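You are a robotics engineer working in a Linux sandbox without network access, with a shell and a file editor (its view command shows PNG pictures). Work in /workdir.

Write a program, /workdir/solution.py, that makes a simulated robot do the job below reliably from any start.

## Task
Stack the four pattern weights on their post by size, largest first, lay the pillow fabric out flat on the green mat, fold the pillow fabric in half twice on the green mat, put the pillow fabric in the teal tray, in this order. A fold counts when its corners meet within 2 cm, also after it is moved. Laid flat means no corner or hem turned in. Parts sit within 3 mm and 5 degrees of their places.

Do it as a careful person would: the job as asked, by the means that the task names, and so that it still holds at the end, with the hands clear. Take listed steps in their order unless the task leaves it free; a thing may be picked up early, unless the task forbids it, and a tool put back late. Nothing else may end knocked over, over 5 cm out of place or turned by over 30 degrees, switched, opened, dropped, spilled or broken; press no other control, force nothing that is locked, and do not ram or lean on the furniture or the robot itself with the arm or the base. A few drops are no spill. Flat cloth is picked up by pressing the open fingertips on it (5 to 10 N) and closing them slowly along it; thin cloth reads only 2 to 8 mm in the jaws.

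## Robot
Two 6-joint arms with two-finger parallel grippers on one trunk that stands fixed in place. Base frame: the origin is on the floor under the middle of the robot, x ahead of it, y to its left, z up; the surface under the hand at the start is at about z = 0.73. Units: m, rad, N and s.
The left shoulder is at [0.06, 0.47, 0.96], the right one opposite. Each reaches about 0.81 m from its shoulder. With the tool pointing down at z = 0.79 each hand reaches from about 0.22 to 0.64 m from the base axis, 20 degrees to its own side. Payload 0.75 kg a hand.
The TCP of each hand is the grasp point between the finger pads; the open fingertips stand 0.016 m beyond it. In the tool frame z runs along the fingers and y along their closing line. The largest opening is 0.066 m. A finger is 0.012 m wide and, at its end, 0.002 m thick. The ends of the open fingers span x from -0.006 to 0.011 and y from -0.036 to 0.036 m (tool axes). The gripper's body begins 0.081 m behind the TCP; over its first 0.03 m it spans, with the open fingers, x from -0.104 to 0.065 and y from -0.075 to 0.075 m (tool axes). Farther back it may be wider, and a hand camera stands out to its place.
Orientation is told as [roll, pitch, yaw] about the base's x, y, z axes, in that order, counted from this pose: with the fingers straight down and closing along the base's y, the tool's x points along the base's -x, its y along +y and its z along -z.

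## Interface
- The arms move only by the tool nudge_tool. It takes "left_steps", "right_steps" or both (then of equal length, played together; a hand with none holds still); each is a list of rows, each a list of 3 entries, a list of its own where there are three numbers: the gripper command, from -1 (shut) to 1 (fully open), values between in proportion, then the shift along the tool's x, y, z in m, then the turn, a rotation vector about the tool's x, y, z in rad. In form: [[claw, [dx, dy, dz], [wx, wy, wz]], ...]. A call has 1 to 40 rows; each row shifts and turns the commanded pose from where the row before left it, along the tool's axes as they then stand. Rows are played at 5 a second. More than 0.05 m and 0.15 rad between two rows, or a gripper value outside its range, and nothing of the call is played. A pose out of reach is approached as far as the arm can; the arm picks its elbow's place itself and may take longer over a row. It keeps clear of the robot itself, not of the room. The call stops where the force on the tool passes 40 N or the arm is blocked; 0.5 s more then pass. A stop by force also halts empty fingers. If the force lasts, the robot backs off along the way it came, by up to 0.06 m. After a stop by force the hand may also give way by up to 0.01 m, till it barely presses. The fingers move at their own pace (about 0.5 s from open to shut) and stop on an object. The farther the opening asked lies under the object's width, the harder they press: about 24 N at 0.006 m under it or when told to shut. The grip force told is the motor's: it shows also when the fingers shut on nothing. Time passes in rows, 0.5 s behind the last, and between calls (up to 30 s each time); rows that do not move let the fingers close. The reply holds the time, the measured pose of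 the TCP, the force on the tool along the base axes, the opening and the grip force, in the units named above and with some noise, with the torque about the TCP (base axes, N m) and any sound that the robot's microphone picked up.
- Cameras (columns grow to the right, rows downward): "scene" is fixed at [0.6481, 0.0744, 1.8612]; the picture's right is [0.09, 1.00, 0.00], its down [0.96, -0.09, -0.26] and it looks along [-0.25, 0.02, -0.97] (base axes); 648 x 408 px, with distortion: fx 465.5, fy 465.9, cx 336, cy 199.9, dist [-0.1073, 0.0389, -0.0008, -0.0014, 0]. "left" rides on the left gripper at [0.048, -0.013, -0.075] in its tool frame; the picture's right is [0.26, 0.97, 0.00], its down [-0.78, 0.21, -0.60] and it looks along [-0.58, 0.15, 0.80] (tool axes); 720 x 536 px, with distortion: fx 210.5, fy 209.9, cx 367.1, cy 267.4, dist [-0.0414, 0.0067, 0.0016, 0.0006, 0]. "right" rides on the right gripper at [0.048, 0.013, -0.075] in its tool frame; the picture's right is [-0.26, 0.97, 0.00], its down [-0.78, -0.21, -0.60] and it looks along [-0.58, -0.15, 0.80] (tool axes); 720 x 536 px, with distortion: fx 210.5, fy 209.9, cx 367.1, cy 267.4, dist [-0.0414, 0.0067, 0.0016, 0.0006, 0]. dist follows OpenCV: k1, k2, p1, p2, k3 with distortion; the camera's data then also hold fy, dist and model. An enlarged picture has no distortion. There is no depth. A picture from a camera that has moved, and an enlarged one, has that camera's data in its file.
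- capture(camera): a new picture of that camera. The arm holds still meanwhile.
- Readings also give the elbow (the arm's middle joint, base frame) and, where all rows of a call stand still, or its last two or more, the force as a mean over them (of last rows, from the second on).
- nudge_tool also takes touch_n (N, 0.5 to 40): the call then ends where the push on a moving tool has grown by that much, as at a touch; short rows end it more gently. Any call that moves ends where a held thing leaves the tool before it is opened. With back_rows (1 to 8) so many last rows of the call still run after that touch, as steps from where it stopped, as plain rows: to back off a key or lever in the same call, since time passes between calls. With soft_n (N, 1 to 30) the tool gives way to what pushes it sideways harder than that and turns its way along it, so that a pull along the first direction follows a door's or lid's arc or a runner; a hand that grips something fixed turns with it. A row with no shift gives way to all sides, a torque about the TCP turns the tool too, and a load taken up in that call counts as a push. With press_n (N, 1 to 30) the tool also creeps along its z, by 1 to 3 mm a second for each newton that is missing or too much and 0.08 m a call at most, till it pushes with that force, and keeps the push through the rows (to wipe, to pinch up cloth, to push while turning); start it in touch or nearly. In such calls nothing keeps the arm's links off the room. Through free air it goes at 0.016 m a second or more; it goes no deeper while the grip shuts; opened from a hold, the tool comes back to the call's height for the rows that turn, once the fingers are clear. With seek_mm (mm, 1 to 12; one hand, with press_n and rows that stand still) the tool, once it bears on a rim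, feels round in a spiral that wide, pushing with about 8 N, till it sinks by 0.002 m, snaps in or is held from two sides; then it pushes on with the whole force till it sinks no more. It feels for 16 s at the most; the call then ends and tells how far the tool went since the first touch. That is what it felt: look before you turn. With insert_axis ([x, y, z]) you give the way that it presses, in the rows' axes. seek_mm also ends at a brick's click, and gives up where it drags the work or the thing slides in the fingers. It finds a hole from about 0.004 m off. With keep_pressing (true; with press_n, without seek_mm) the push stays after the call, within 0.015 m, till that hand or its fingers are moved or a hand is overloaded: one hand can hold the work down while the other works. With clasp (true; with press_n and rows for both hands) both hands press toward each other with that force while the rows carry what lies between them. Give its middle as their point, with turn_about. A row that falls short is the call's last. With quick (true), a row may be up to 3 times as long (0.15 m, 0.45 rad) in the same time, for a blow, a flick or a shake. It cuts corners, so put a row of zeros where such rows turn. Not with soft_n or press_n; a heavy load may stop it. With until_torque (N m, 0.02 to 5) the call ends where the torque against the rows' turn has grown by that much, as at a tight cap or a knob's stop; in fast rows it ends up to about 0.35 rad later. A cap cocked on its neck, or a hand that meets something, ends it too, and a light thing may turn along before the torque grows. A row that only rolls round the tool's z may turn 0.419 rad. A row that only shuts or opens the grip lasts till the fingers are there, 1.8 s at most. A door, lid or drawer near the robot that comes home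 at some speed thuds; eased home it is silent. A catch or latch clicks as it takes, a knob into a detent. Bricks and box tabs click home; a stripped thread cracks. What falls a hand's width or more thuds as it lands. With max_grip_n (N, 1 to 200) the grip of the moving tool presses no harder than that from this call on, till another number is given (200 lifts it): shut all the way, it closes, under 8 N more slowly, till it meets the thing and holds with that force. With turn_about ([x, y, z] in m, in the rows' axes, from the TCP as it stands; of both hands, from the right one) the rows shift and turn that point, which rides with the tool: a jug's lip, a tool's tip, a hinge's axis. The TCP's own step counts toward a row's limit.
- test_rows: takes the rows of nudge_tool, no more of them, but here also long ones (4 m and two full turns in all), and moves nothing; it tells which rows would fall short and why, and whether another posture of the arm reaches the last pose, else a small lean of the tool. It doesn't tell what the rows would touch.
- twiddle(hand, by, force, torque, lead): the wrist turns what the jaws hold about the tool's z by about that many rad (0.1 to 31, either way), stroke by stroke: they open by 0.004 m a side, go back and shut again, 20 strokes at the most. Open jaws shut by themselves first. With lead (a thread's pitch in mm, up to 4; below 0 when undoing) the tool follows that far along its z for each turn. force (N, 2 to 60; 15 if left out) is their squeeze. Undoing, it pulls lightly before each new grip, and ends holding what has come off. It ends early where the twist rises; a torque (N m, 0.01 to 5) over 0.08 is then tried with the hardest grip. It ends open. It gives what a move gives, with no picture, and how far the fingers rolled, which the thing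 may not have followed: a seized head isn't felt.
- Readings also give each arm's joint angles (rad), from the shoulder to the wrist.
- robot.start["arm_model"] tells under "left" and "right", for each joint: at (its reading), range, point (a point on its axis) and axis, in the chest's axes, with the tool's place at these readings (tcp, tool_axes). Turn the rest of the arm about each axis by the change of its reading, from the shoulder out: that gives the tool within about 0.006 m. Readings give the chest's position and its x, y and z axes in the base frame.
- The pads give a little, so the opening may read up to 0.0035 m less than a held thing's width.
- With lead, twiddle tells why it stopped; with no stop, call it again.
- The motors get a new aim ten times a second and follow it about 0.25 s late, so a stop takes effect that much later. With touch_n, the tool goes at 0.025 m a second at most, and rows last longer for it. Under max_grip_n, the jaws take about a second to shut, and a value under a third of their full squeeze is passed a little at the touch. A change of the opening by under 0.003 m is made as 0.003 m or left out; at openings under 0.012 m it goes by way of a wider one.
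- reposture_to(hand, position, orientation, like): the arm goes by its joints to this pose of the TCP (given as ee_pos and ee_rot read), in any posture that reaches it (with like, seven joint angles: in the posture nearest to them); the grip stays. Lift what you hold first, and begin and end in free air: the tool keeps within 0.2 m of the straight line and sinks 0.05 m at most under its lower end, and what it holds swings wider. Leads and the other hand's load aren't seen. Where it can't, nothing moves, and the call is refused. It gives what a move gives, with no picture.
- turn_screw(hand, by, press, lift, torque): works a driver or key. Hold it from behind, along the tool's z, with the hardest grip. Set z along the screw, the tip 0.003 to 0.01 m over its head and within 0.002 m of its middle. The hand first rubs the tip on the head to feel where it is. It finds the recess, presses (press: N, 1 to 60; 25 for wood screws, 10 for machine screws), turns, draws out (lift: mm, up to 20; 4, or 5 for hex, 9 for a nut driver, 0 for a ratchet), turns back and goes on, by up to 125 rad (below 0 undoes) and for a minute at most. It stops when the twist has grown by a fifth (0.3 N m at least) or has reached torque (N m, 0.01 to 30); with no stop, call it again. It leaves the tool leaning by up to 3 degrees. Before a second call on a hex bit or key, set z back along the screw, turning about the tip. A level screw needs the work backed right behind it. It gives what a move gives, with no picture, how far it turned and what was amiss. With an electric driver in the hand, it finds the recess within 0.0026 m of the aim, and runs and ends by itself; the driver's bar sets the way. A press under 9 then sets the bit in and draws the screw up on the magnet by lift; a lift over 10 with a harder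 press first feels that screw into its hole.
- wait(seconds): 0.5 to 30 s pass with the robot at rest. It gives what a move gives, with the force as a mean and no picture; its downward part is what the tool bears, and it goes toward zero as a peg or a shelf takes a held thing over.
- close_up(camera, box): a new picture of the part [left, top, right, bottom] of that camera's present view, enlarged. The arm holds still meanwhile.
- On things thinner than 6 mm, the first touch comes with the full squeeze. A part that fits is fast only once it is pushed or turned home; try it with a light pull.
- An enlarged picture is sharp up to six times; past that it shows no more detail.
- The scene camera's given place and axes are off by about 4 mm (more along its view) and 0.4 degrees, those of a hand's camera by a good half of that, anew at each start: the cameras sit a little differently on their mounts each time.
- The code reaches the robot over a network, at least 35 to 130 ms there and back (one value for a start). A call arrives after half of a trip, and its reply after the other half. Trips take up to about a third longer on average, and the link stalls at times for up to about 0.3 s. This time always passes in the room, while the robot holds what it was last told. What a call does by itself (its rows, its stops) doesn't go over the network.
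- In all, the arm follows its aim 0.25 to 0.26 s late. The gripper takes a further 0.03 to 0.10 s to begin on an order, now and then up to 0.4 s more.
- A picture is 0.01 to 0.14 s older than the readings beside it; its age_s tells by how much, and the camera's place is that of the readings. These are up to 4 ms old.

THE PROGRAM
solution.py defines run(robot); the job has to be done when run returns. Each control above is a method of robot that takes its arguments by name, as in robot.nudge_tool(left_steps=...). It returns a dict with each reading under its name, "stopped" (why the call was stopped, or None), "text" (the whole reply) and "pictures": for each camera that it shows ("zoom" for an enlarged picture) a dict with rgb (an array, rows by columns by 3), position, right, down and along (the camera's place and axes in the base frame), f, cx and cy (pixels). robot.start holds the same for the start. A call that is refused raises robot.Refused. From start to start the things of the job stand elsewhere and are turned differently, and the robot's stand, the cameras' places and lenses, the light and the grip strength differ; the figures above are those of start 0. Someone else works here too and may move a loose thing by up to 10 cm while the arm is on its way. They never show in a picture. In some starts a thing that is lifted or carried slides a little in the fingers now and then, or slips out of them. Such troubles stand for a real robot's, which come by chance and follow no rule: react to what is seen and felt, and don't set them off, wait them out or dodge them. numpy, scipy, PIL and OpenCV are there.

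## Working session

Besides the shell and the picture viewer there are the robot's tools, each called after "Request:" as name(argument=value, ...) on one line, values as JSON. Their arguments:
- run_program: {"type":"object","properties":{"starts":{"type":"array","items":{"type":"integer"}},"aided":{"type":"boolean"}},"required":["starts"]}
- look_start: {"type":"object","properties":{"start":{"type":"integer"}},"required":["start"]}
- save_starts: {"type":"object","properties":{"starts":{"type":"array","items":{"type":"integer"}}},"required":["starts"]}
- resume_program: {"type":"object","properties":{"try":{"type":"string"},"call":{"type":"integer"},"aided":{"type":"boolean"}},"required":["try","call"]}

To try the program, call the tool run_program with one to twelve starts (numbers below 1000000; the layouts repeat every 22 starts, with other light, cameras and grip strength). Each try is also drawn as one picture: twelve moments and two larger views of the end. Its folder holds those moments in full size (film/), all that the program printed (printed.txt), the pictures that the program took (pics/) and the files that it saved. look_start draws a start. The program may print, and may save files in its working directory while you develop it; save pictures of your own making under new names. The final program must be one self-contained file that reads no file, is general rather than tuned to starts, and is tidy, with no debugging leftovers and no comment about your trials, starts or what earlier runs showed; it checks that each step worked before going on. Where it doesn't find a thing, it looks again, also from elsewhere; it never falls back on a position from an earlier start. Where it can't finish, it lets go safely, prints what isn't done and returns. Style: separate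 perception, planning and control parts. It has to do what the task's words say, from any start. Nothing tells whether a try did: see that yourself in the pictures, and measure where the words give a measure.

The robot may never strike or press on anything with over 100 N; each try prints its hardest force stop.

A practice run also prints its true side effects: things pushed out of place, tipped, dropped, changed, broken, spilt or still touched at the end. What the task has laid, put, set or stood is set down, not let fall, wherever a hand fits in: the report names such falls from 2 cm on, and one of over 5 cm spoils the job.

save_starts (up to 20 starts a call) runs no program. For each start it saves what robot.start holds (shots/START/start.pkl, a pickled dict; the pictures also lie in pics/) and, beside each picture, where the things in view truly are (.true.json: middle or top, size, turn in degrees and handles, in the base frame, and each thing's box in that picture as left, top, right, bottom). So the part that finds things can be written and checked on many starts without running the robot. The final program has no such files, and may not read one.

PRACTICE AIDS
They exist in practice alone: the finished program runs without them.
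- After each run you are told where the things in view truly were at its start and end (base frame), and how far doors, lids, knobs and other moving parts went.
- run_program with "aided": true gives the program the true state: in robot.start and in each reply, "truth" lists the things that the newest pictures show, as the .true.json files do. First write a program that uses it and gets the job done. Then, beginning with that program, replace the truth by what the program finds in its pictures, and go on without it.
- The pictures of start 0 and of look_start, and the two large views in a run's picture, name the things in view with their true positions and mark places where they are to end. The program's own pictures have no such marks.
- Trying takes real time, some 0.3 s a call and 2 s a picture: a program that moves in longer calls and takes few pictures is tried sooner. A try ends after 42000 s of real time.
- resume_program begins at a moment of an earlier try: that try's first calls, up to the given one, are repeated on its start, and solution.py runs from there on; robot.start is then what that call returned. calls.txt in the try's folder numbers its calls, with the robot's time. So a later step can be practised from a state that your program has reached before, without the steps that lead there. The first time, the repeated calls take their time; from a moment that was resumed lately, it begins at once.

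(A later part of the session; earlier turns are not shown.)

```bash
cd /workdir && ls && wc -l src/* && cat v.sh mk.py && cat e38.py && cat dev.py
```

```text
cam.py
core.py
cors.py
dev.py
e1.py
e10.py
e11.py
e12.py
e13.py
e14.py
e15.py
e16.py
e17.py
e18.py
e19.py
e2.py
e20.py
e21.py
e22.py
e23.py
e24.py
e25.py
e26.py
e27.py
e28.py
e29.py
e3.py
e30.py
e31.py
e32.py
e33.py
e34.py
e35.py
e36.py
e37.py
e38.py
e39.py
e4.py
e40.py
e41.py
e42.py
e43.py
e44.py
e45.py
e46.py
e47.py
e48.py
e49.py
e5.py
e50.py
e51.py
e52.py
e6.py
e7.py
e8.py
e9.py
ed.py
fitm.py
kin.py
ld.py
mk.py
mont.py
pick.py
pics
reg.py
runs
shots
solution.py
src
start0
summ.py
tmp
tops.py
v.sh
xb.py
xf.py
xlib.py
   144 src/00_head.py
   195 src/10_view.py
   119 src/15_things.py
   207 src/20_fabric_view.py
   129 src/30_arm.py
    70 src/35_reach.py
    26 src/38_weight_plan.py
   255 src/40_fabric_plan.py
   177 src/50_rig.py
   132 src/55_hands.py
    58 src/60_calib.py
   140 src/65_weights.py
   255 src/75_fabric.py
   114 src/80_fold.py
  2021 total
#!/bin/bash
# v.sh experiment 'variant' run:call...
e=$1; echo "V=$2" > tmp/v.py; shift; shift; ./mk.py $e,tmp/v.py "$@"
#!/usr/bin/env python3
"""mk.py [experiment.py [run call]] : build solution.py"""
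import sys, glob, pickle, base64, zlib, re
src=''.join(open(f).read() for f in sorted(glob.glob('/workdir/src/*.py')))
open('/workdir/core.py','w').write(src+'\ndef log(*a): pass\ndef off_truth(*a): pass\ndef top_error(*a): pass\n')
if len(sys.argv)==1:
    out=''.join(l for l in src.splitlines(True) if not l.rstrip().endswith('#dev')).rstrip()+'\n'
else:
    out=src.replace('def run(robot)','def real_run(robot)')+open('/workdir/dev.py').read()+''.join(open(f).read() for f in sys.argv[1].split(','))
    if len(sys.argv)>2:
        D=[]
        for arg in sys.argv[2:]:
            r,n=arg.split(':'); d=pickle.load(open(f'/workdir/runs/{r}/state.pkl','rb')); n=int(n)
            d['state']=d.pop('states')[n]; d['n']=n; d['name']=r; D.append(d)
        out+='\nSTATE=%r\n'%base64.b64encode(zlib.compress(pickle.dumps(D)))
open('/workdir/solution.py','w').write(out); compile(out,'solution.py','exec')
def main(robot):
    rig=Rig(robot); table=Table(calibrate(rig)); KEEP.update(limit=V.get('limit',300),again=V.get('again',0),seed=V.get('seed',0)); CHOICES.update(V.get('choices',{})); P.update(V.get('P',{}))
    try:
        if V.get('weights'):
            park(rig); survey(rig,table); stack_weights(rig,table); Q=np.array(Spy.truth['weight post']['centre'])
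            log('NOTE W',[ss(1000*(np.array(Spy.truth[n+' pattern weight']['centre'])-[*Q[:2],0.73])) for n in ('large','medium','small','tiny')])
        put_fabric_away(rig,table,[]); log('NOTE DONE',round(Spy.t))
    except StepFailed as e: log('NOTE FAILED',e)


# ---------------------------------------------------------------- development hooks
import pickle, time, base64, zlib, traceback
np.set_printoptions(precision=4, suppress=True, linewidth=220)
_LOG = open('log.txt', 'w'); _VIEWS = []; _T0 = time.time()
def log(*a): print(f'[{Spy.n} {Spy.t:.0f}s {time.time()-_T0:.0f}r]', *a, file=_LOG, flush=True)
class Spy:
    n = 0; t = 0.; truth = {}; rig = None; states = {}
    def __init__(s, robot): s._r = robot; s.start = robot.start; s.Refused = robot.Refused; Spy.truth = {t['name']: t for t in robot.start.get('truth', [])}
    def __getattr__(s, name):
        def call(**kw):
            Spy.n += 1
            r = getattr(s._r, name)(**kw); Spy.t = r.get('t', Spy.t)
            Spy.truth.update({t['name']: t for t in r.get('truth', [])})
            extra = [l for l in r['text'].split('\n') if not l.startswith(('t:', 'left_', 'right_', 'chest', 'left joints', 'right joints', 'taken', 'stops so far')) and 'of its own' not in l]
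            if extra: log('   >>', name, extra)
            if Spy.rig is not None:
                d = {k: v for k, v in Spy.rig.__dict__.items() if k in ('command', 'aim', 'lead', 'jaws', 'reading', 'adrift')}
                if 't' in r: d['reading'] = r
                d['reading'] = {k: v for k, v in d['reading'].items() if k not in ('pictures', 'truth', 'text', 'arm_model')}
                d['command'] = {h: tuple(p) for h, p in d['command'].items()}
                Spy.states[Spy.n] = pickle.dumps(d)
            return r
        return call
def _spy_view(name):
    plain = getattr(Rig, name)
    def f(self, *a, **k):
        v = plain(self, *a, **k)
        _VIEWS.append(dict(n=Spy.n, kind=name, hand=a[0] if a and isinstance(a[0], str) else None, pose=tuple(v.pose), focal=v.focal, centre=v.centre, distortion=v.distortion,
                           png=cv2.imencode('.jpg', v.rgb, [cv2.IMWRITE_JPEG_QUALITY, 96, cv2.IMWRITE_JPEG_SAMPLING_FACTOR, cv2.IMWRITE_JPEG_SAMPLING_FACTOR_444])[1], tips={h: tuple(self.tip(h)) for h in HANDS}, opening={h: self.opening(h) for h in HANDS}, truth=dict(Spy.truth)))
        return v
    setattr(Rig, name, f)
_spy_view('hand_view'); _spy_view('scene_view')
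_plain_init = Rig.__init__
def _init(self, robot): _plain_init(self, robot); Spy.rig = self
Rig.__init__ = _init
def where(rig, *hands):
    for h in hands or HANDS:
        t, g = rig.tip(h), rig.goal(h)
        log('  ', h, t.point, 'err', (1000 * (t.point - g.point)).round(1), np.degrees(turn_vector(t.axes @ g.axes.T)).round(1), 'F', rig.reading[h + '_wrist_force'], 'o', rig.opening(h), 'q', rig.angles(h).round(2))
def fab():
    f = Spy.truth.get('pillow fabric')
    if f: log('   fabric', f['own_corners'], 'open', f['lies_open'], 'top', f['top_z'], {k: v for k, v in f.items() if k not in ('name', 'corners', 'own_corners', 'lies_open', 'top_z', 'centre')}); return np.array(f['own_corners'])
def off_truth(name, p):
    name = {0.058: 'large', 0.05: 'medium', 0.042: 'small', 0.034: 'tiny'}[name] + ' pattern weight' if not isinstance(name, str) else {'basket': 'remnant basket', 'weight tray': 'pattern weight tray'}.get(name, name)
    if name in Spy.truth and 'off' in KEEP: return 'off', (1000 * (p - KEEP['off'][:2] - Spy.truth[name]['centre'][:2])).round(1).tolist(), Spy.truth[name]['centre'][2]
KEEP = {}
def restore(robot):
    D = pickle.loads(zlib.decompress(base64.b64decode(STATE)))
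    key = lambda r: np.r_[r['t'], r['left_ee_pos'], r['right_ee_pos']]
    d = min(D, key=lambda d: np.abs(key(pickle.loads(d['state'])['reading']) - key(robot.start)).sum()); Spy.which = D.index(d) if 0 else [x is d for x in D].index(True)
    log('resumed', d['name'], d['n'], key(pickle.loads(d['state'])['reading']) - key(robot.start))
    real = robot.start; robot.start = d['start']
    for p in robot.start['pictures'].values(): p['rgb'] = np.zeros(p['rgb'], np.uint8)
    rig = Rig(robot); rig.__dict__.update(pickle.loads(d['state'])); rig.command = {h: Pose(*p) for h, p in rig.command.items()}
    for h in HANDS: rig.arms[h].errors = d['errors'][h]
    rig.scene.pose = Pose(*d['scene']); Spy.n = d['n']; KEEP.update(d['keep'])
    return rig, Rectangle(*KEEP['mat'])
def run(robot):
    spy = Spy(robot)
    try: main(spy)
    except BaseException: log(traceback.format_exc()); print(traceback.format_exc()[-600:])
    rig = Spy.rig; st = dict(spy.start); st['pictures'] = {c: {**p, 'rgb': p['rgb'].shape} for c, p in st['pictures'].items()}
    pickle.dump(dict(start=st, states=Spy.states, errors={h: rig.arms[h].errors for h in HANDS}, scene=tuple(rig.scene.pose), keep=KEEP), open('state.pkl', 'wb'))
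    pickle.dump(_VIEWS, open('views.pkl', 'wb')); log('end')
FOCALS=[465,328,323,335,377,316,358,452,301,287,336,358,420,373,321,294,409,330,454,510,494,323]
def variant(rig, starts):
    return int(np.argmin([abs(FOCALS[s] + 0.5 - rig.scene.focal[0]) for s in starts]))
def true_obstacles():
    out = []; off = KEEP['off'][:2]
    for name, size, h in (('teal tray', None, 0.04), ('remnant basket', None, 0.06), ('pattern weight tray', None, 0.012), ('weight post', 0.088, 0.012), ('weight post', 0.05, 0.084)):
        t = Spy.truth.get(name)
        if t: out.append(Obstacle(Rectangle.around(Rectangle(np.array(t['centre'][:2]) + off, np.array([size, size] if size else t['size'][:2]), 0 if size else np.radians(t['yaw'])).corners), h))
        else: log('no truth of', name)
    return out
def gaps():
    if not Spy.truth: return
    C = np.array(Spy.truth['pillow fabric']['own_corners']); D = 1000 * length(C[:, None] - C[None]); log('   GAPS', [int(D[a, b]) for a, b in ((0, 1), (1, 2), (2, 3), (3, 0), (0, 2), (1, 3))])

def held_corners(rig):
    if not Spy.truth: return ''
    C=np.array(Spy.truth['pillow fabric']['own_corners'])+KEEP['off']
    return ' '.join(f"{h[0]}{np.argmin(d)}:{1000*d.min():.0f}" for h in HANDS for d in [length(C-rig.tip(h).point)])
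def tip_error(rig,h,tip):
    if not Spy.truth: return tip
    C=np.array(Spy.truth['pillow fabric']['own_corners'])+KEEP['off']; k=np.argmin(C[:,2]); top=rig.tip(OTHER[h]).point
    return str((1000*(top[2]-C[:,2])).round().astype(int).tolist()).replace(' ','')+('None' if tip is None else str((1000*(tip-C[k])@turn(bearing(rig.arms[h].outward(top))*UP)).round().astype(int).tolist()).replace(' ',''))
def which_corner(tip):
    if not Spy.truth: return ''
    d=length(TC()-tip.place); return f'c{np.argmin(d)}:{1000*d.min():.0f}'
def TC(): return np.array(Spy.truth['pillow fabric']['own_corners'])[:,:2]+KEEP['off'][:2]
def cg(tag=''):
    if not Spy.truth: return
    C=np.array(Spy.truth['pillow fabric']['own_corners']); C=1000*(C-[0,0,.73]); D=length(C[:,None]-C[None])
    if D.max()>200: out=pairs()
    else: out=[int(D.max())]+(C-[*C[:,:2].mean(0),0]).round().astype(int).tolist()
    log('NOTE',tag+str(out).replace(' ',''))
def mark():
    if Spy.truth: C=np.array(Spy.truth['pillow fabric']['own_corners']); k=sorted(np.argsort(C[:,2])[:2],key=lambda i:C[i,1]); KEEP['mark']=(k,C[k,:2])
def moved():
    if Spy.truth: k,B=KEEP['mark']; log('NOTE mv'+str((1000*(np.array(Spy.truth['pillow fabric']['own_corners'])[k,:2]-B)).round().astype(int).tolist()).replace(' ',''))
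def top_error(place):
    if not Spy.truth: return ''
    C=np.array(Spy.truth['pillow fabric']['own_corners'])+KEEP['off']; k=np.argmax(C[:,2]-(length(C[:,:2]-place)>0.06))
    return str((1000*(place-C[k,:2])).round().astype(int).tolist()).replace(' ','')
def resumed(robot):
    rig,mat=restore(robot); table=Table(mat); view=rig.scene_view()
    for name,t in (('teal tray','teal tray'),('basket','remnant basket'),('weight tray','pattern weight tray')):
        table.see_vessel(view,name,np.array(Spy.truth[t]['centre'][:2]) if t in Spy.truth else np.array([.65,.33]),0.1)
    survey(rig,table); return rig,table
def polar(tag):
    f=Spy.truth['pillow fabric']; C=1000*np.array(f['own_corners']); m=C[:,:2].mean(0); r=unit(m-1000*np.array(f['centre'][:2]))
    P=(C[:,:2]-m)@np.array([r,leftward(r)]).T; s=lambda v:str(v.round().astype(int).tolist()).replace(' ','')
    log('NOTE',tag,int(length(C[:,None]-C[None]).max()),'r'+s(P[:,0]),'t'+s(P[:,1]),'z'+s(C[:,2]-730))
def modes(tag):
    if not Spy.truth: return
    f=Spy.truth['pillow fabric']; C=1000*np.array(f['own_corners']); m=C[:,:2].mean(0); r=unit(m-1000*np.array(f['centre'][:2]))
    P=(C[:,:2]-m)@np.array([r,leftward(r)*KEEP.get('tsign',1)]).T; s=lambda v:str(v.round().astype(int).tolist()).replace(' ','')
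    M=np.array([[1,-1,-1,1],[-1,-1,1,1],[1,-1,1,-1]])/2   # half c0c3 - c1c2, inner - outer, skew
    log('NOTE',tag,int(length(C[:,None]-C[None]).max()),'r'+s(M@P[:,0])+'t'+s(M@P[:,1])+'z%d'%(C[:,2].max()-730))
def TC3(): return 1000*np.array(Spy.truth['pillow fabric']['own_corners'])
def ss(v): return str(np.round(v).astype(int).tolist()).replace(' ','')
def pairs(): C=TC3(); return ss(C[0]-C[1])+ss(C[3]-C[2])
P=dict(b1=0.002,t1=0.,bl=0.002,br=0.002,inset=0.025,lean=0.5,swing=0)
CHOICES={}
def draw(rig):
    rng=KEEP.setdefault('rng',np.random.default_rng(int(rig.scene.focal[0]*100)+KEEP.get('seed',0)))
    for k,v in CHOICES.items(): P[k]=v[rng.integers(len(v))]
    log('NOTE P',' '.join(f'{k}={P[k]}' for k in CHOICES))
def swing_test(rig,fold):
    g={h:rig.goal(h) for h in HANDS}
    if P['swing'] and fold is FIRST_FOLD and g['left'].point[2]>0.85:
        cg('pre'); rig.move({h:[raised(shifted(g[h],[d,0]),0.02) for d in [0,-0.092]*4] for h in HANDS},speed=0.24,rest=4); rig.move(g,speed=0.1,rest=3)
def true_slant():
    if not Spy.truth: return ''
    d=TC()[1]-TC()[3]; return np.sign(d[0]*d[1])
```

```bash
cd /workdir && cat src/80_fold.py src/40_fabric_plan.py
```

```text
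def slide_within_reach(rig, table, seen):
    """Slide the flat fabric to where the hands reach both ends of its first crease; tells its silhouette."""
    spot = plan_fold_spot(rig.arms, table, seen.box)
    log('fold spot', spot)  #dev
    for _ in range(3):
        gaps()  #dev
        if length(spot.place((0.125, 0.0)) - seen.box.place((0.125, 0.0))) < 0.012:
            break
        places = {hand: corner.place + 0.045 * corner.inward for hand, corner in seen.hem(-1).items()}
        stroke(rig, table, {hand: (place, spot.place(seen.box.local(place)) - place) for hand, place in places.items()})
        seen = look_afresh(rig, table)
    if seen.area < 0.96 * FABRIC_SIZE.prod():
        raise Mishap("the fabric has rucked up")
    return seen


def take_pleats(rig, grips, pleat, aside):
    """Gather all layers in clean pleats; tells the grips. Jaws that have not got one let it out, and try a little aside."""
    grips, trying = dict(grips), grips
    if not travel(rig, grips, pleat.width):
        raise Mishap("a hand was stopped on its way")
    for way in (1, -2, 1.5, -1, 0):
        if not press_down(rig, trying, pleat.push):
            raise Mishap("a hand was stopped on its way")
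        rig.set_jaws(dict.fromkeys(trying, FABRIC_GRIP), rows=7)
        rig.move({hand: raised(grip, 0.012) for hand, grip in trying.items()}, speed=0.05, rest=2)
        for h in trying: log('PINCHED', h, rig.opening(h))  #dev
        grips.update(trying)
        trying = {hand: grip for hand, grip in trying.items() if not pleat.thickness[0] < rig.opening(hand) < pleat.thickness[1]}
        if not trying:
            return grips
        press_down(rig, trying)
        rig.set_jaws(dict.fromkeys(trying, pleat.width), rows=6)
        rig.move({hand: raised(grip, 0.03) for hand, grip in trying.items()}, speed=0.1)
        trying = {hand: shifted(grip, way * aside) for hand, grip in trying.items()}
    raise Mishap("the jaws get no clean hold of all layers")


def fold_in_half(rig, table, fold, grips, goal, way):
    """Lift the fabric by the line where it is to crease, so that its halves hang together, and trail it down on the mat."""
    grips = take_pleats(rig, grips, fold.pleat, 0.004 * unit(grips["left"].point - grips["right"].point)[:2])
    for paths in plan_trail(grips, fold, goal, way):
        if not rig.move(paths, speed=0.12, rest=2):
            raise Mishap("a hand was stopped on its way")
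        swing_test(rig, fold); cg()  #dev
    unscoop(rig, HANDS, way * goal.axes[:, 0], 0.03)
    return check_fold(look_afresh(rig, table), fold)


def check_fold(seen, fold):
    cg('FOLD'); log('NOTE size', *(1000 * (seen.box.size - fold.size)).round(), round(seen.area / fold.size.prod(), 3))  #dev
    if np.abs(seen.box.size - fold.size).max() > 0.04:
        raise Mishap("the fabric's corners do not meet")
    return seen


def fold_twice(rig, table, seen, skew):
    """Fold the flat fabric across its length and then across its width; tells the packet's silhouette.

    Askew fabric leaves the lower layer standing out at one end, which meets its mates best if it lands on top."""
    seen = slide_within_reach(rig, table, seen)
    goal = Rectangle(table.mat.place((-0.165, 0.0)) * [1, 0.5], None, 0.0)
    seen = fold_in_half(rig, table, FIRST_FOLD, plan_first_crease(rig.arms, table, seen, skew), goal, -1)
    swivel(rig, plan_quarter_turn(rig.arms, table, seen.box))
    grips = plan_second_crease(rig.arms, table, look_afresh(rig, table), skew)
    cg('SW')  #dev
    return fold_in_half(rig, table, SECOND_FOLD, grips, plan_packet_spot(table, -skew), -skew)


def put_in_tray(rig, table, seen):
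    """Take the packet by its closed end and draw it over the tray's wall, so that its layers stay lying on each other."""
    take_pleats(rig, {"left": plan_scoop(rig.arms["left"], table, seen)}, PACKET_PLEAT, -0.004 * seen.box.axes[:, 1])
    survey(rig, table)
    tray = table.vessels["teal tray"].outline
    if not rig.move({"left": plan_tray_entry(tray)}, speed=0.08, rest=1):
        raise Mishap("a hand was stopped on its way")
    unscoop(rig, ["left"], tray.axes[:, 1], 0.04)
    seen = check_fold(look_afresh(rig, table), SECOND_FOLD)
    log('NOTE in', round(1000 * table.vessels["teal tray"].outline.depth(seen.rim).min()))  #dev
    if table.vessels["teal tray"].outline.depth(seen.rim).min() < -0.01:
        raise Mishap("the packet hangs over the tray's wall")


def put_fabric_away(rig, table, to_do):
    """Spread the fabric, fold it and put it in the tray; after a mishap it is taken up afresh."""
    tried = []
    for _ in range(FABRIC_ROUNDS):
        try:
            to_do[:] = STEPS[1:]
            seen, skew = spread_out(rig, table, tried)
            log('NOTE FLAT', round(Spy.t), skew, true_slant()); draw(rig)  #dev
            to_do.pop(0)
            seen = fold_twice(rig, table, seen, skew)
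            to_do.pop(0)
            put_in_tray(rig, table, seen)
            if Spy.t < KEEP.get('again', 0): continue  #dev
            return to_do.pop(0)
        except Mishap as mishap:
            log('NOTE MISHAP', mishap)  #dev
            trouble = str(mishap)
            set_down(rig, table)
    raise StepFailed(trouble)


def run(robot):
    rig, to_do = Rig(robot), list(STEPS)
    try:
        table = Table(calibrate(rig))
        park(rig)
        survey(rig, table)
        stack_weights(rig, table)
        put_fabric_away(rig, table, to_do)
    except StepFailed as trouble:
        print(f"Stopped, as {trouble}. Not done: {'; '.join(to_do)}.")
# How far inside the rim the fingertips are set down, how wide they open, and the angle from a tip's
# middle line to the pleat that they raise.
Bite = namedtuple("Bite", "margin opening slant")
HEAP_BITE = Bite(0.008, 0.05, 0.0)
# Where a hand has a corner, along and across the corner's middle line, and how it is turned from that line.
Grip = namedtuple("Grip", "offset skew")
HANGING_GRIP = Grip(np.array([0.022, 0.0]), 0.0)
# How much fabric the jaws gather, how hard they press on it, and between which openings they then hold
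# a clean pleat: a thinner one lacks a layer, and a thicker one is bunched.
Pleat = namedtuple("Pleat", "width push thickness")
SINGLE_PLEAT = Pleat(PLEAT_WIDTH, 11.0, (0.0, 0.004))
DOUBLE_PLEAT = Pleat(FULL_OPENING, 21.0, (0.0029, 0.0045))
PACKET_PLEAT = Pleat(FULL_OPENING, 21.0, (0.0029, 0.02))
# How a fold's crease is taken, and the size that it leaves.
Fold = namedtuple("Fold", "pleat size")
FIRST_FOLD = Fold(SINGLE_PLEAT, FABRIC_SIZE[::-1] * [0.5, 1])
SECOND_FOLD = Fold(DOUBLE_PLEAT, FABRIC_SIZE / 2)
# How far from a crease's end a hand pinches, how far it leans away from the other hand,
# and how far it keeps to that side of the crease which lies ahead, with the left hand to the left.
Hold = namedtuple("Hold", "inset lean bias")


def hem_bite(hand, way):
    """The bite that gathers the end of a hem which both hands will hold, and will lay down going ahead (1) or back (-1)."""
    return Bite(0.01, PLEAT_WIDTH, -way * SIDE[hand] * np.pi / 4)


def plan_pinch(arm, table, place, facing, opening, twist, lean=(0, 0)):
    """The pose that sets both fingertips on the fabric about a place, and what it costs."""
    pose, cost = hand_pose(arm, above(place, table.floor_at(place)), facing, table.obstacles, opening, twist,
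                           level=True, inside=table.vessels.get(table.vessel_at(place)), lean=lean)
    return raised(pose, 0.001 + 0.004 * abs(pose.axes[2, 0])), cost


def plan_bite(arm, table, tip, bite, swing=0.0):
    """The pose in which to pinch a tip that will then be turned by some angle, and what it costs."""
    edges = heading(bearing(tip.inward) + np.array([-np.pi / 4, np.pi / 4]))
    outward = bearing(arm.outward(tip.place))
    facing = heading(outward + min((wrapped(bearing(tip.inward) + bite.slant + half - outward) for half in (0, np.pi)),
                                   key=lambda twist: max(1.3 * abs(twist), abs(twist + swing))))
    for freedom in (1.5, 0.2):
        place = tip.place + (bite.margin + bite.opening / 2 * np.abs(edges @ leftward(facing))) @ edges
        pose, cost = plan_pinch(arm, table, place, facing, bite.opening, freedom)
        facing = facing_of(pose)
    return pose, cost


def grip_on(corner, pose):
    return Grip(np.array([corner.inward, leftward(corner.inward)]) @ (pose.point[:2] - corner.place),
                bearing(facing_of(pose)) - bearing(corner.inward))


def plan_release(arm, table, grip, corner):
    """The pose in which a hand has a held corner in a given place."""
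    place = corner.place + grip.offset @ [corner.inward, leftward(corner.inward)]
    return plan_pinch(arm, table, place, heading(bearing(corner.inward) + grip.skew), PLEAT_WIDTH, 0.8)[0]


def plan_scoop(arm, table, seen):
    """The pose with one fingertip on the mat before the packet's closed end, and the other on its four layers."""
    ahead, way = seen.box.axes.T
    return plan_pinch(arm, table, seen.rim_toward(way) + (0.005 - FULL_OPENING / 2) * way, ahead, FULL_OPENING, 0.0)[0]


def plan_tray_entry(tray):
    """The poses through which the hand draws the packet over the tray's nearer end wall and onto its floor.

    The fingers end up leaning, so that they clear the far wall and the held end falls outward."""
    ahead = tray.axes[:, 0]
    return [Pose(above(tray.place((0.0, past - tray.size[1] / 2)), height), turn(lean * np.r_[ahead, 0]) @ hand_axes(ahead))
            for past, height, lean in ((-0.05, 0.075, 0.0), (0.03, 0.07, 0.0), (0.1, 0.035, 0.2), (0.2, 0.025, 0.35), (0.2, 0.013, 0.35))]


def plan_heap_grip(arms, table, seen, tried):
    """The hand and the place on its rim by which to lift a heap of fabric, away from places tried in vain.

    In a vessel the fingers have most room at the middle of a side."""
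    tips, vessel = seen.corners() + seen.tips(), table.vessels.get(table.vessel_at(seen.middle))
    if vessel:
        floor = vessel.outline.grown(-0.012)
        tips = [Tip(floor.place(side * floor.size / 2 + aside * leftward(side)), -floor.axes @ side, np.pi + 3 * abs(aside))
                for side, aside in product(heading(np.arange(4) * np.pi / 2), (-0.035, -0.012, 0.012, 0.035))]

    def cost(option):
        hand, tip = option
        return (0.03 * plan_bite(arms[hand], table, tip, HEAP_BITE)[1] + 0.5 * abs(tip.angle - np.pi / 2)
                + 2 * abs(table.mat.local(tip.place)[1]) + 0.8 * tip.place[0]
                + 0.2 * sum(length(tip.place - place) < 0.015 for place in tried))

    return min(product(HANDS, tips), key=cost)


def crowding(table, spot):
    """By how much the flat fabric on a spot would come too near to what stands around."""
    rim = np.linspace(spot.corners, np.roll(spot.corners, 1, axis=0), 16)
    return max(0.015 - clearance(table.obstacles, above(rim)).min(), 0)


def plan_spot(table):
    """Where the flat fabric is to lie: on the mat, near the robot, and clear of what stands around."""
    mat, tall = table.mat, [thing for thing in table.obstacles if thing.height > 0.02]

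    def cost(spot):
        elbow_room = clearance(tall, above(spot.corners))
        return (30 * crowding(table, spot) + 30 * max(0.015 - mat.depth(spot.corners).min(), 0)
                + 30 * np.sum(np.maximum(0.09 - elbow_room, 0) ** 2) + abs(spot.middle[0] - 0.46) + 3 * spot.yaw ** 2
                + 0.5 * abs(mat.local(spot.middle)[1]))

    return min((Rectangle(mat.place((x, y)), FABRIC_SIZE, mat.yaw + yaw) for x, y, yaw in product(
        np.arange(-0.04, 0.041, 0.01), np.arange(-0.05, 0.051, 0.005), np.arange(-0.2, 0.21, 0.04))), key=cost)


def next_corner(arm, table, seen, bite, held, loosed):
    """The corner that shares a long hem with a held one, once the fabric has been trailed away from the robot
    by that corner and by another point; None if it is hidden. It trails on that point's side."""
    tips = [tip for tip in seen.tips() if tip.angle < 2.1 and tip.place[0] < seen.rim[:, 0].min() + 0.08
            and length(tip.place - held[:2]) > length(tip.place - loosed[:2]) - 0.02
            and plan_bite(arm, table, tip, bite)[1] < 10]
    return min(tips, key=lambda tip: abs(length(above(tip.place) - held) - HEM_SPAN - 0.03), default=None)


def plan_stretch(seen, line):
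    """The strokes, by hand, that draw the fabric taut between a right and a left corner."""
    right, left = (seen.corners()[index] for index in line)
    pull = unit(left.place - right.place) * np.clip(seen.shortfall(line) / 2 + 0.004, 0.005, 0.04)
    return {hand: (corner.place + 0.035 * corner.inward, SIDE[hand] * pull) for hand, corner in zip(HANDS, (left, right))}


def plan_stroke(arm, table, place, shift):
    """The pose in which shut fingertips begin a stroke, and what it costs."""
    floor, inside = table.floor_at(place), table.vessels.get(table.vessel_at(place))
    pose, cost = max((hand_pose(arm, above(end, floor), None, table.obstacles, STROKING_JAWS, 1.5, inside=inside)
                      for end in (place, place + shift)), key=lambda option: option[1])
    return Pose(above(place, floor + 0.002), pose.axes), cost


def plan_rub(arms, table, seen, index):
    """How to roll a turned-in corner open: the hand that rubs outward over it, its shift, and where both hands
    begin, as the other one holds the fabric down; None if they cannot get there."""
    hand, corner, outward = HANDS[index < 2], seen.corners()[index].place, seen.box.diagonals[index]
    plans = {OTHER[hand]: plan_stroke(arms[OTHER[hand]], table, corner - 0.28 * outward, np.zeros(2)),
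             hand: plan_stroke(arms[hand], table, corner - 0.035 * outward, 0.065 * outward)}
    if max(cost for _, cost in plans.values()) < 10:
        return hand, 0.065 * outward, {side: pose for side, (pose, _) in plans.items()}
    return None


def plan_fold_spot(arms, table, lying):
    """Where to slide the flat fabric, so that a hand reaches the middle of its far hem nearly upright."""
    def cost(spot):
        arm, ahead = arms["left" if spot.middle[1] > 0 else "right"], spot.axes[:, 0]
        return (plan_pinch(arm, table, spot.place((0.135, 0.0)), ahead, PLEAT_WIDTH, 0.0)[1] + 30 * crowding(table, spot)
                + 2 * max(-table.mat.depth(spot.corners).min(), 0) + 30 * max(0.24 - spot.corners[:, 0].min(), 0)
                + 3 * length(spot.corners - lying.corners).mean())

    return min((Rectangle(np.array([x, side * y]), FABRIC_SIZE, side * yaw) for x, y, yaw, side in product(
        np.arange(0.41, 0.45, 0.01), np.arange(0.04, 0.11, 0.015), (-0.08, 0.0, 0.08), (-1, 1))), key=cost)


def plan_quarter_turn(arms, table, lying):
    """The poses through which shut fingertips near its two ends turn the folded fabric, till its crease is on the left."""
    paths = {hand: [] for hand in HANDS}
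    for share, hand in product(np.linspace(0, 1, 10), HANDS):
        stage = Rectangle((1 - share) * lying.middle + share * np.array([0.45, 0.02]), None, (1 - share) * lying.yaw - share * 1.5)
        place = stage.place((0.0, SIDE[hand] * (0.115 + 0.003 * share)))
        pose, _ = hand_pose(arms[hand], above(place, 0.002), heading(stage.yaw + 0.75 - 0.75 * SIDE[hand]), table.obstacles,
                            STROKING_JAWS, lean=0.3 * arms[hand].outward(place))
        paths[hand].append(raised(pose, 0.005 * length(pose.axes[2, :2])))
    return paths


def plan_crease(arm, table, seen, ends, pleat, hold):
    """The pose that pinches the fabric near the first end of a crease; the ends are listed from its arm's on."""
    inward = unit(ends[1] - ends[0])
    end = next(place for place in ends[0] + np.arange(-0.03, 0.2, 0.001)[:, None] * inward if seen.depth(place) > 0)
    place = end + hold.inset * inward + np.sign(arm.shoulder[1]) * hold.bias * leftward(inward)
    pose, cost = plan_pinch(arm, table, place, inward * np.copysign(1, inward @ arm.outward(end)), pleat.width, 0.0,
                            hold.lean * inward)
    log('cost', cost, pose.point, pose.axes[:, 2])  #dev
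    if cost > 10:
        raise Mishap("a crease is out of reach")
    return pose


def plan_first_crease(arms, table, seen, skew):
    """The poses that pinch the middles of the long hems. The near hand makes room for the far one."""
    far = "left" if seen.middle[1] > 0 else "right"
    ends = np.array([corner.place for corner in seen.corners()])[np.array([(1, 2), (0, 3)])].mean(1)
    grips = {far: plan_crease(arms[far], table, seen, ends, SINGLE_PLEAT, Hold(0.03, 0.0, P["b1"] + P["t1"] * skew * SIDE[far]))}
    lean = min(length(grips[far].axes[:2, 2]) + 0.1, 5 * (ends[1, 0] - 0.2))
    hold = Hold(0.025, lean, P["b1"] - P["t1"] * skew * SIDE[far])
    return {**grips, OTHER[far]: plan_crease(arms[OTHER[far]], table, seen, ends[::-1], SINGLE_PLEAT, hold)}


def plan_second_crease(arms, table, seen, skew):
    """The poses that pinch the middles of the first crease and of the short hems."""
    ends = np.array([corner.place for corner in seen.corners()])[np.array([(2, 3), (0, 1)])].mean(1)
    holds = {"left": Hold(0.011, 0.1, skew * P["bl"]), "right": Hold(P["inset"], P["lean"], skew * P["br"])}
    return {hand: plan_crease(arms[hand], table, seen, ends[::int(SIDE[hand])], DOUBLE_PLEAT, holds[hand]) for hand in HANDS}


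def plan_packet_spot(table, way):
    """Where the hands are to lay the second crease down, going ahead (1) or back (-1),
    so that the packet lies on the mat in line with the tray."""
    tray, mat = table.vessels["teal tray"].outline, table.mat
    place = tray.place((0.043 * way, -0.35))
    place[1] = min(place[1], 0.11)
    return tray._replace(middle=mat.place(np.clip(mat.local(place), (-0.15 if way < 0 else 0.02, -0.15), (0.05, 0.11))))


def plan_trail(grips, fold, goal, way):
    """The poses through which two hands lift the fabric by its crease, turn that across a goal,
    and trail the fabric down going ahead (1) or back (-1): so far that every layer is drawn straight."""
    middle, crease = (grips["left"].point + grips["right"].point) / 2, grips["left"].point - grips["right"].point
    swing, drop, drag = wrapped(goal.yaw - bearing(-leftward(crease[:2]))), fold.size[0] - fold.pleat.width / 2 + 0.012, 0.1
    start = goal.place((-way * (drop + drag + 0.015), 0.0))
    stations = [((1 - share) * middle[:2] + share * start, drop + 0.028, share) for share in np.linspace(0, 1, 7)]
    stations += [(goal.place((-way * short, 0.0)), height, 1.0) for short, height in (
        (drop + drag, drop), (drop + drag - 0.07, drop - 0.02), (drag + 0.02, 0.08), (drag - 0.03, 0.02), (0.0, 0.008))]
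    paths = {hand: [] for hand in HANDS}
    for (place, height, share), (hand, grip) in product(stations, grips.items()):
        tilt = share * np.clip(3 * (place[0] - 0.47), 0, 0.7)
        axes = turn(share * swing * UP) @ turn(-tilt * unit(crease))
        paths[hand].append(Pose(above(place, height) + 0.99 * axes @ (grip.point - middle), axes @ grip.axes))
    return {hand: path[:7] for hand, path in paths.items()}, {hand: path[7:] for hand, path in paths.items()}


def held_across(spot, ahead, span, height):
    """Both hands' points when they hold an edge across a spot, some way ahead of its middle."""
    return {hand: above(spot.place((ahead, SIDE[hand] * span / 2)), height) for hand in HANDS}


def landing(drop, height):
    """For fabric that hangs down by a drop: how far short of its place and how high the held edge
    goes on the way down, so that the rest trails out behind it."""
    return [(drop + 0.05, drop + 0.04), (drop + 0.05, drop + 0.015), (0.78 * drop, 0.78 * drop),
            (0.03, 0.02 + height), (0.0, height)]


def plan_carry(arms, table, facings, stations):
    """Each holding hand's poses through stations, which tell the fingertips' points by hand.

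    Two hands that hold the fabric up lean away from each other, so that they keep clear of it."""
    paths = {hand: [] for hand in stations[0]}
    for station in stations:
        middle = np.mean(list(station.values()), axis=0)
        for hand, point in station.items():
            lean = unit((middle - point)[:2]) * max(point[2] - TABLE_Z, 1.2 - 7 * length((middle - point)[:2]))
            outward = bearing(arms[hand].outward(point))
            facing = heading(outward + np.clip(wrapped(bearing(facings[hand]) - outward), -2.4, 2.4))
            paths[hand].append(hand_pose(arms[hand], point, facing, table.obstacles, 0.03, 0.3, lean=lean,
                                         inside=table.vessels.get(table.vessel_at(point)))[0])
    return paths
```

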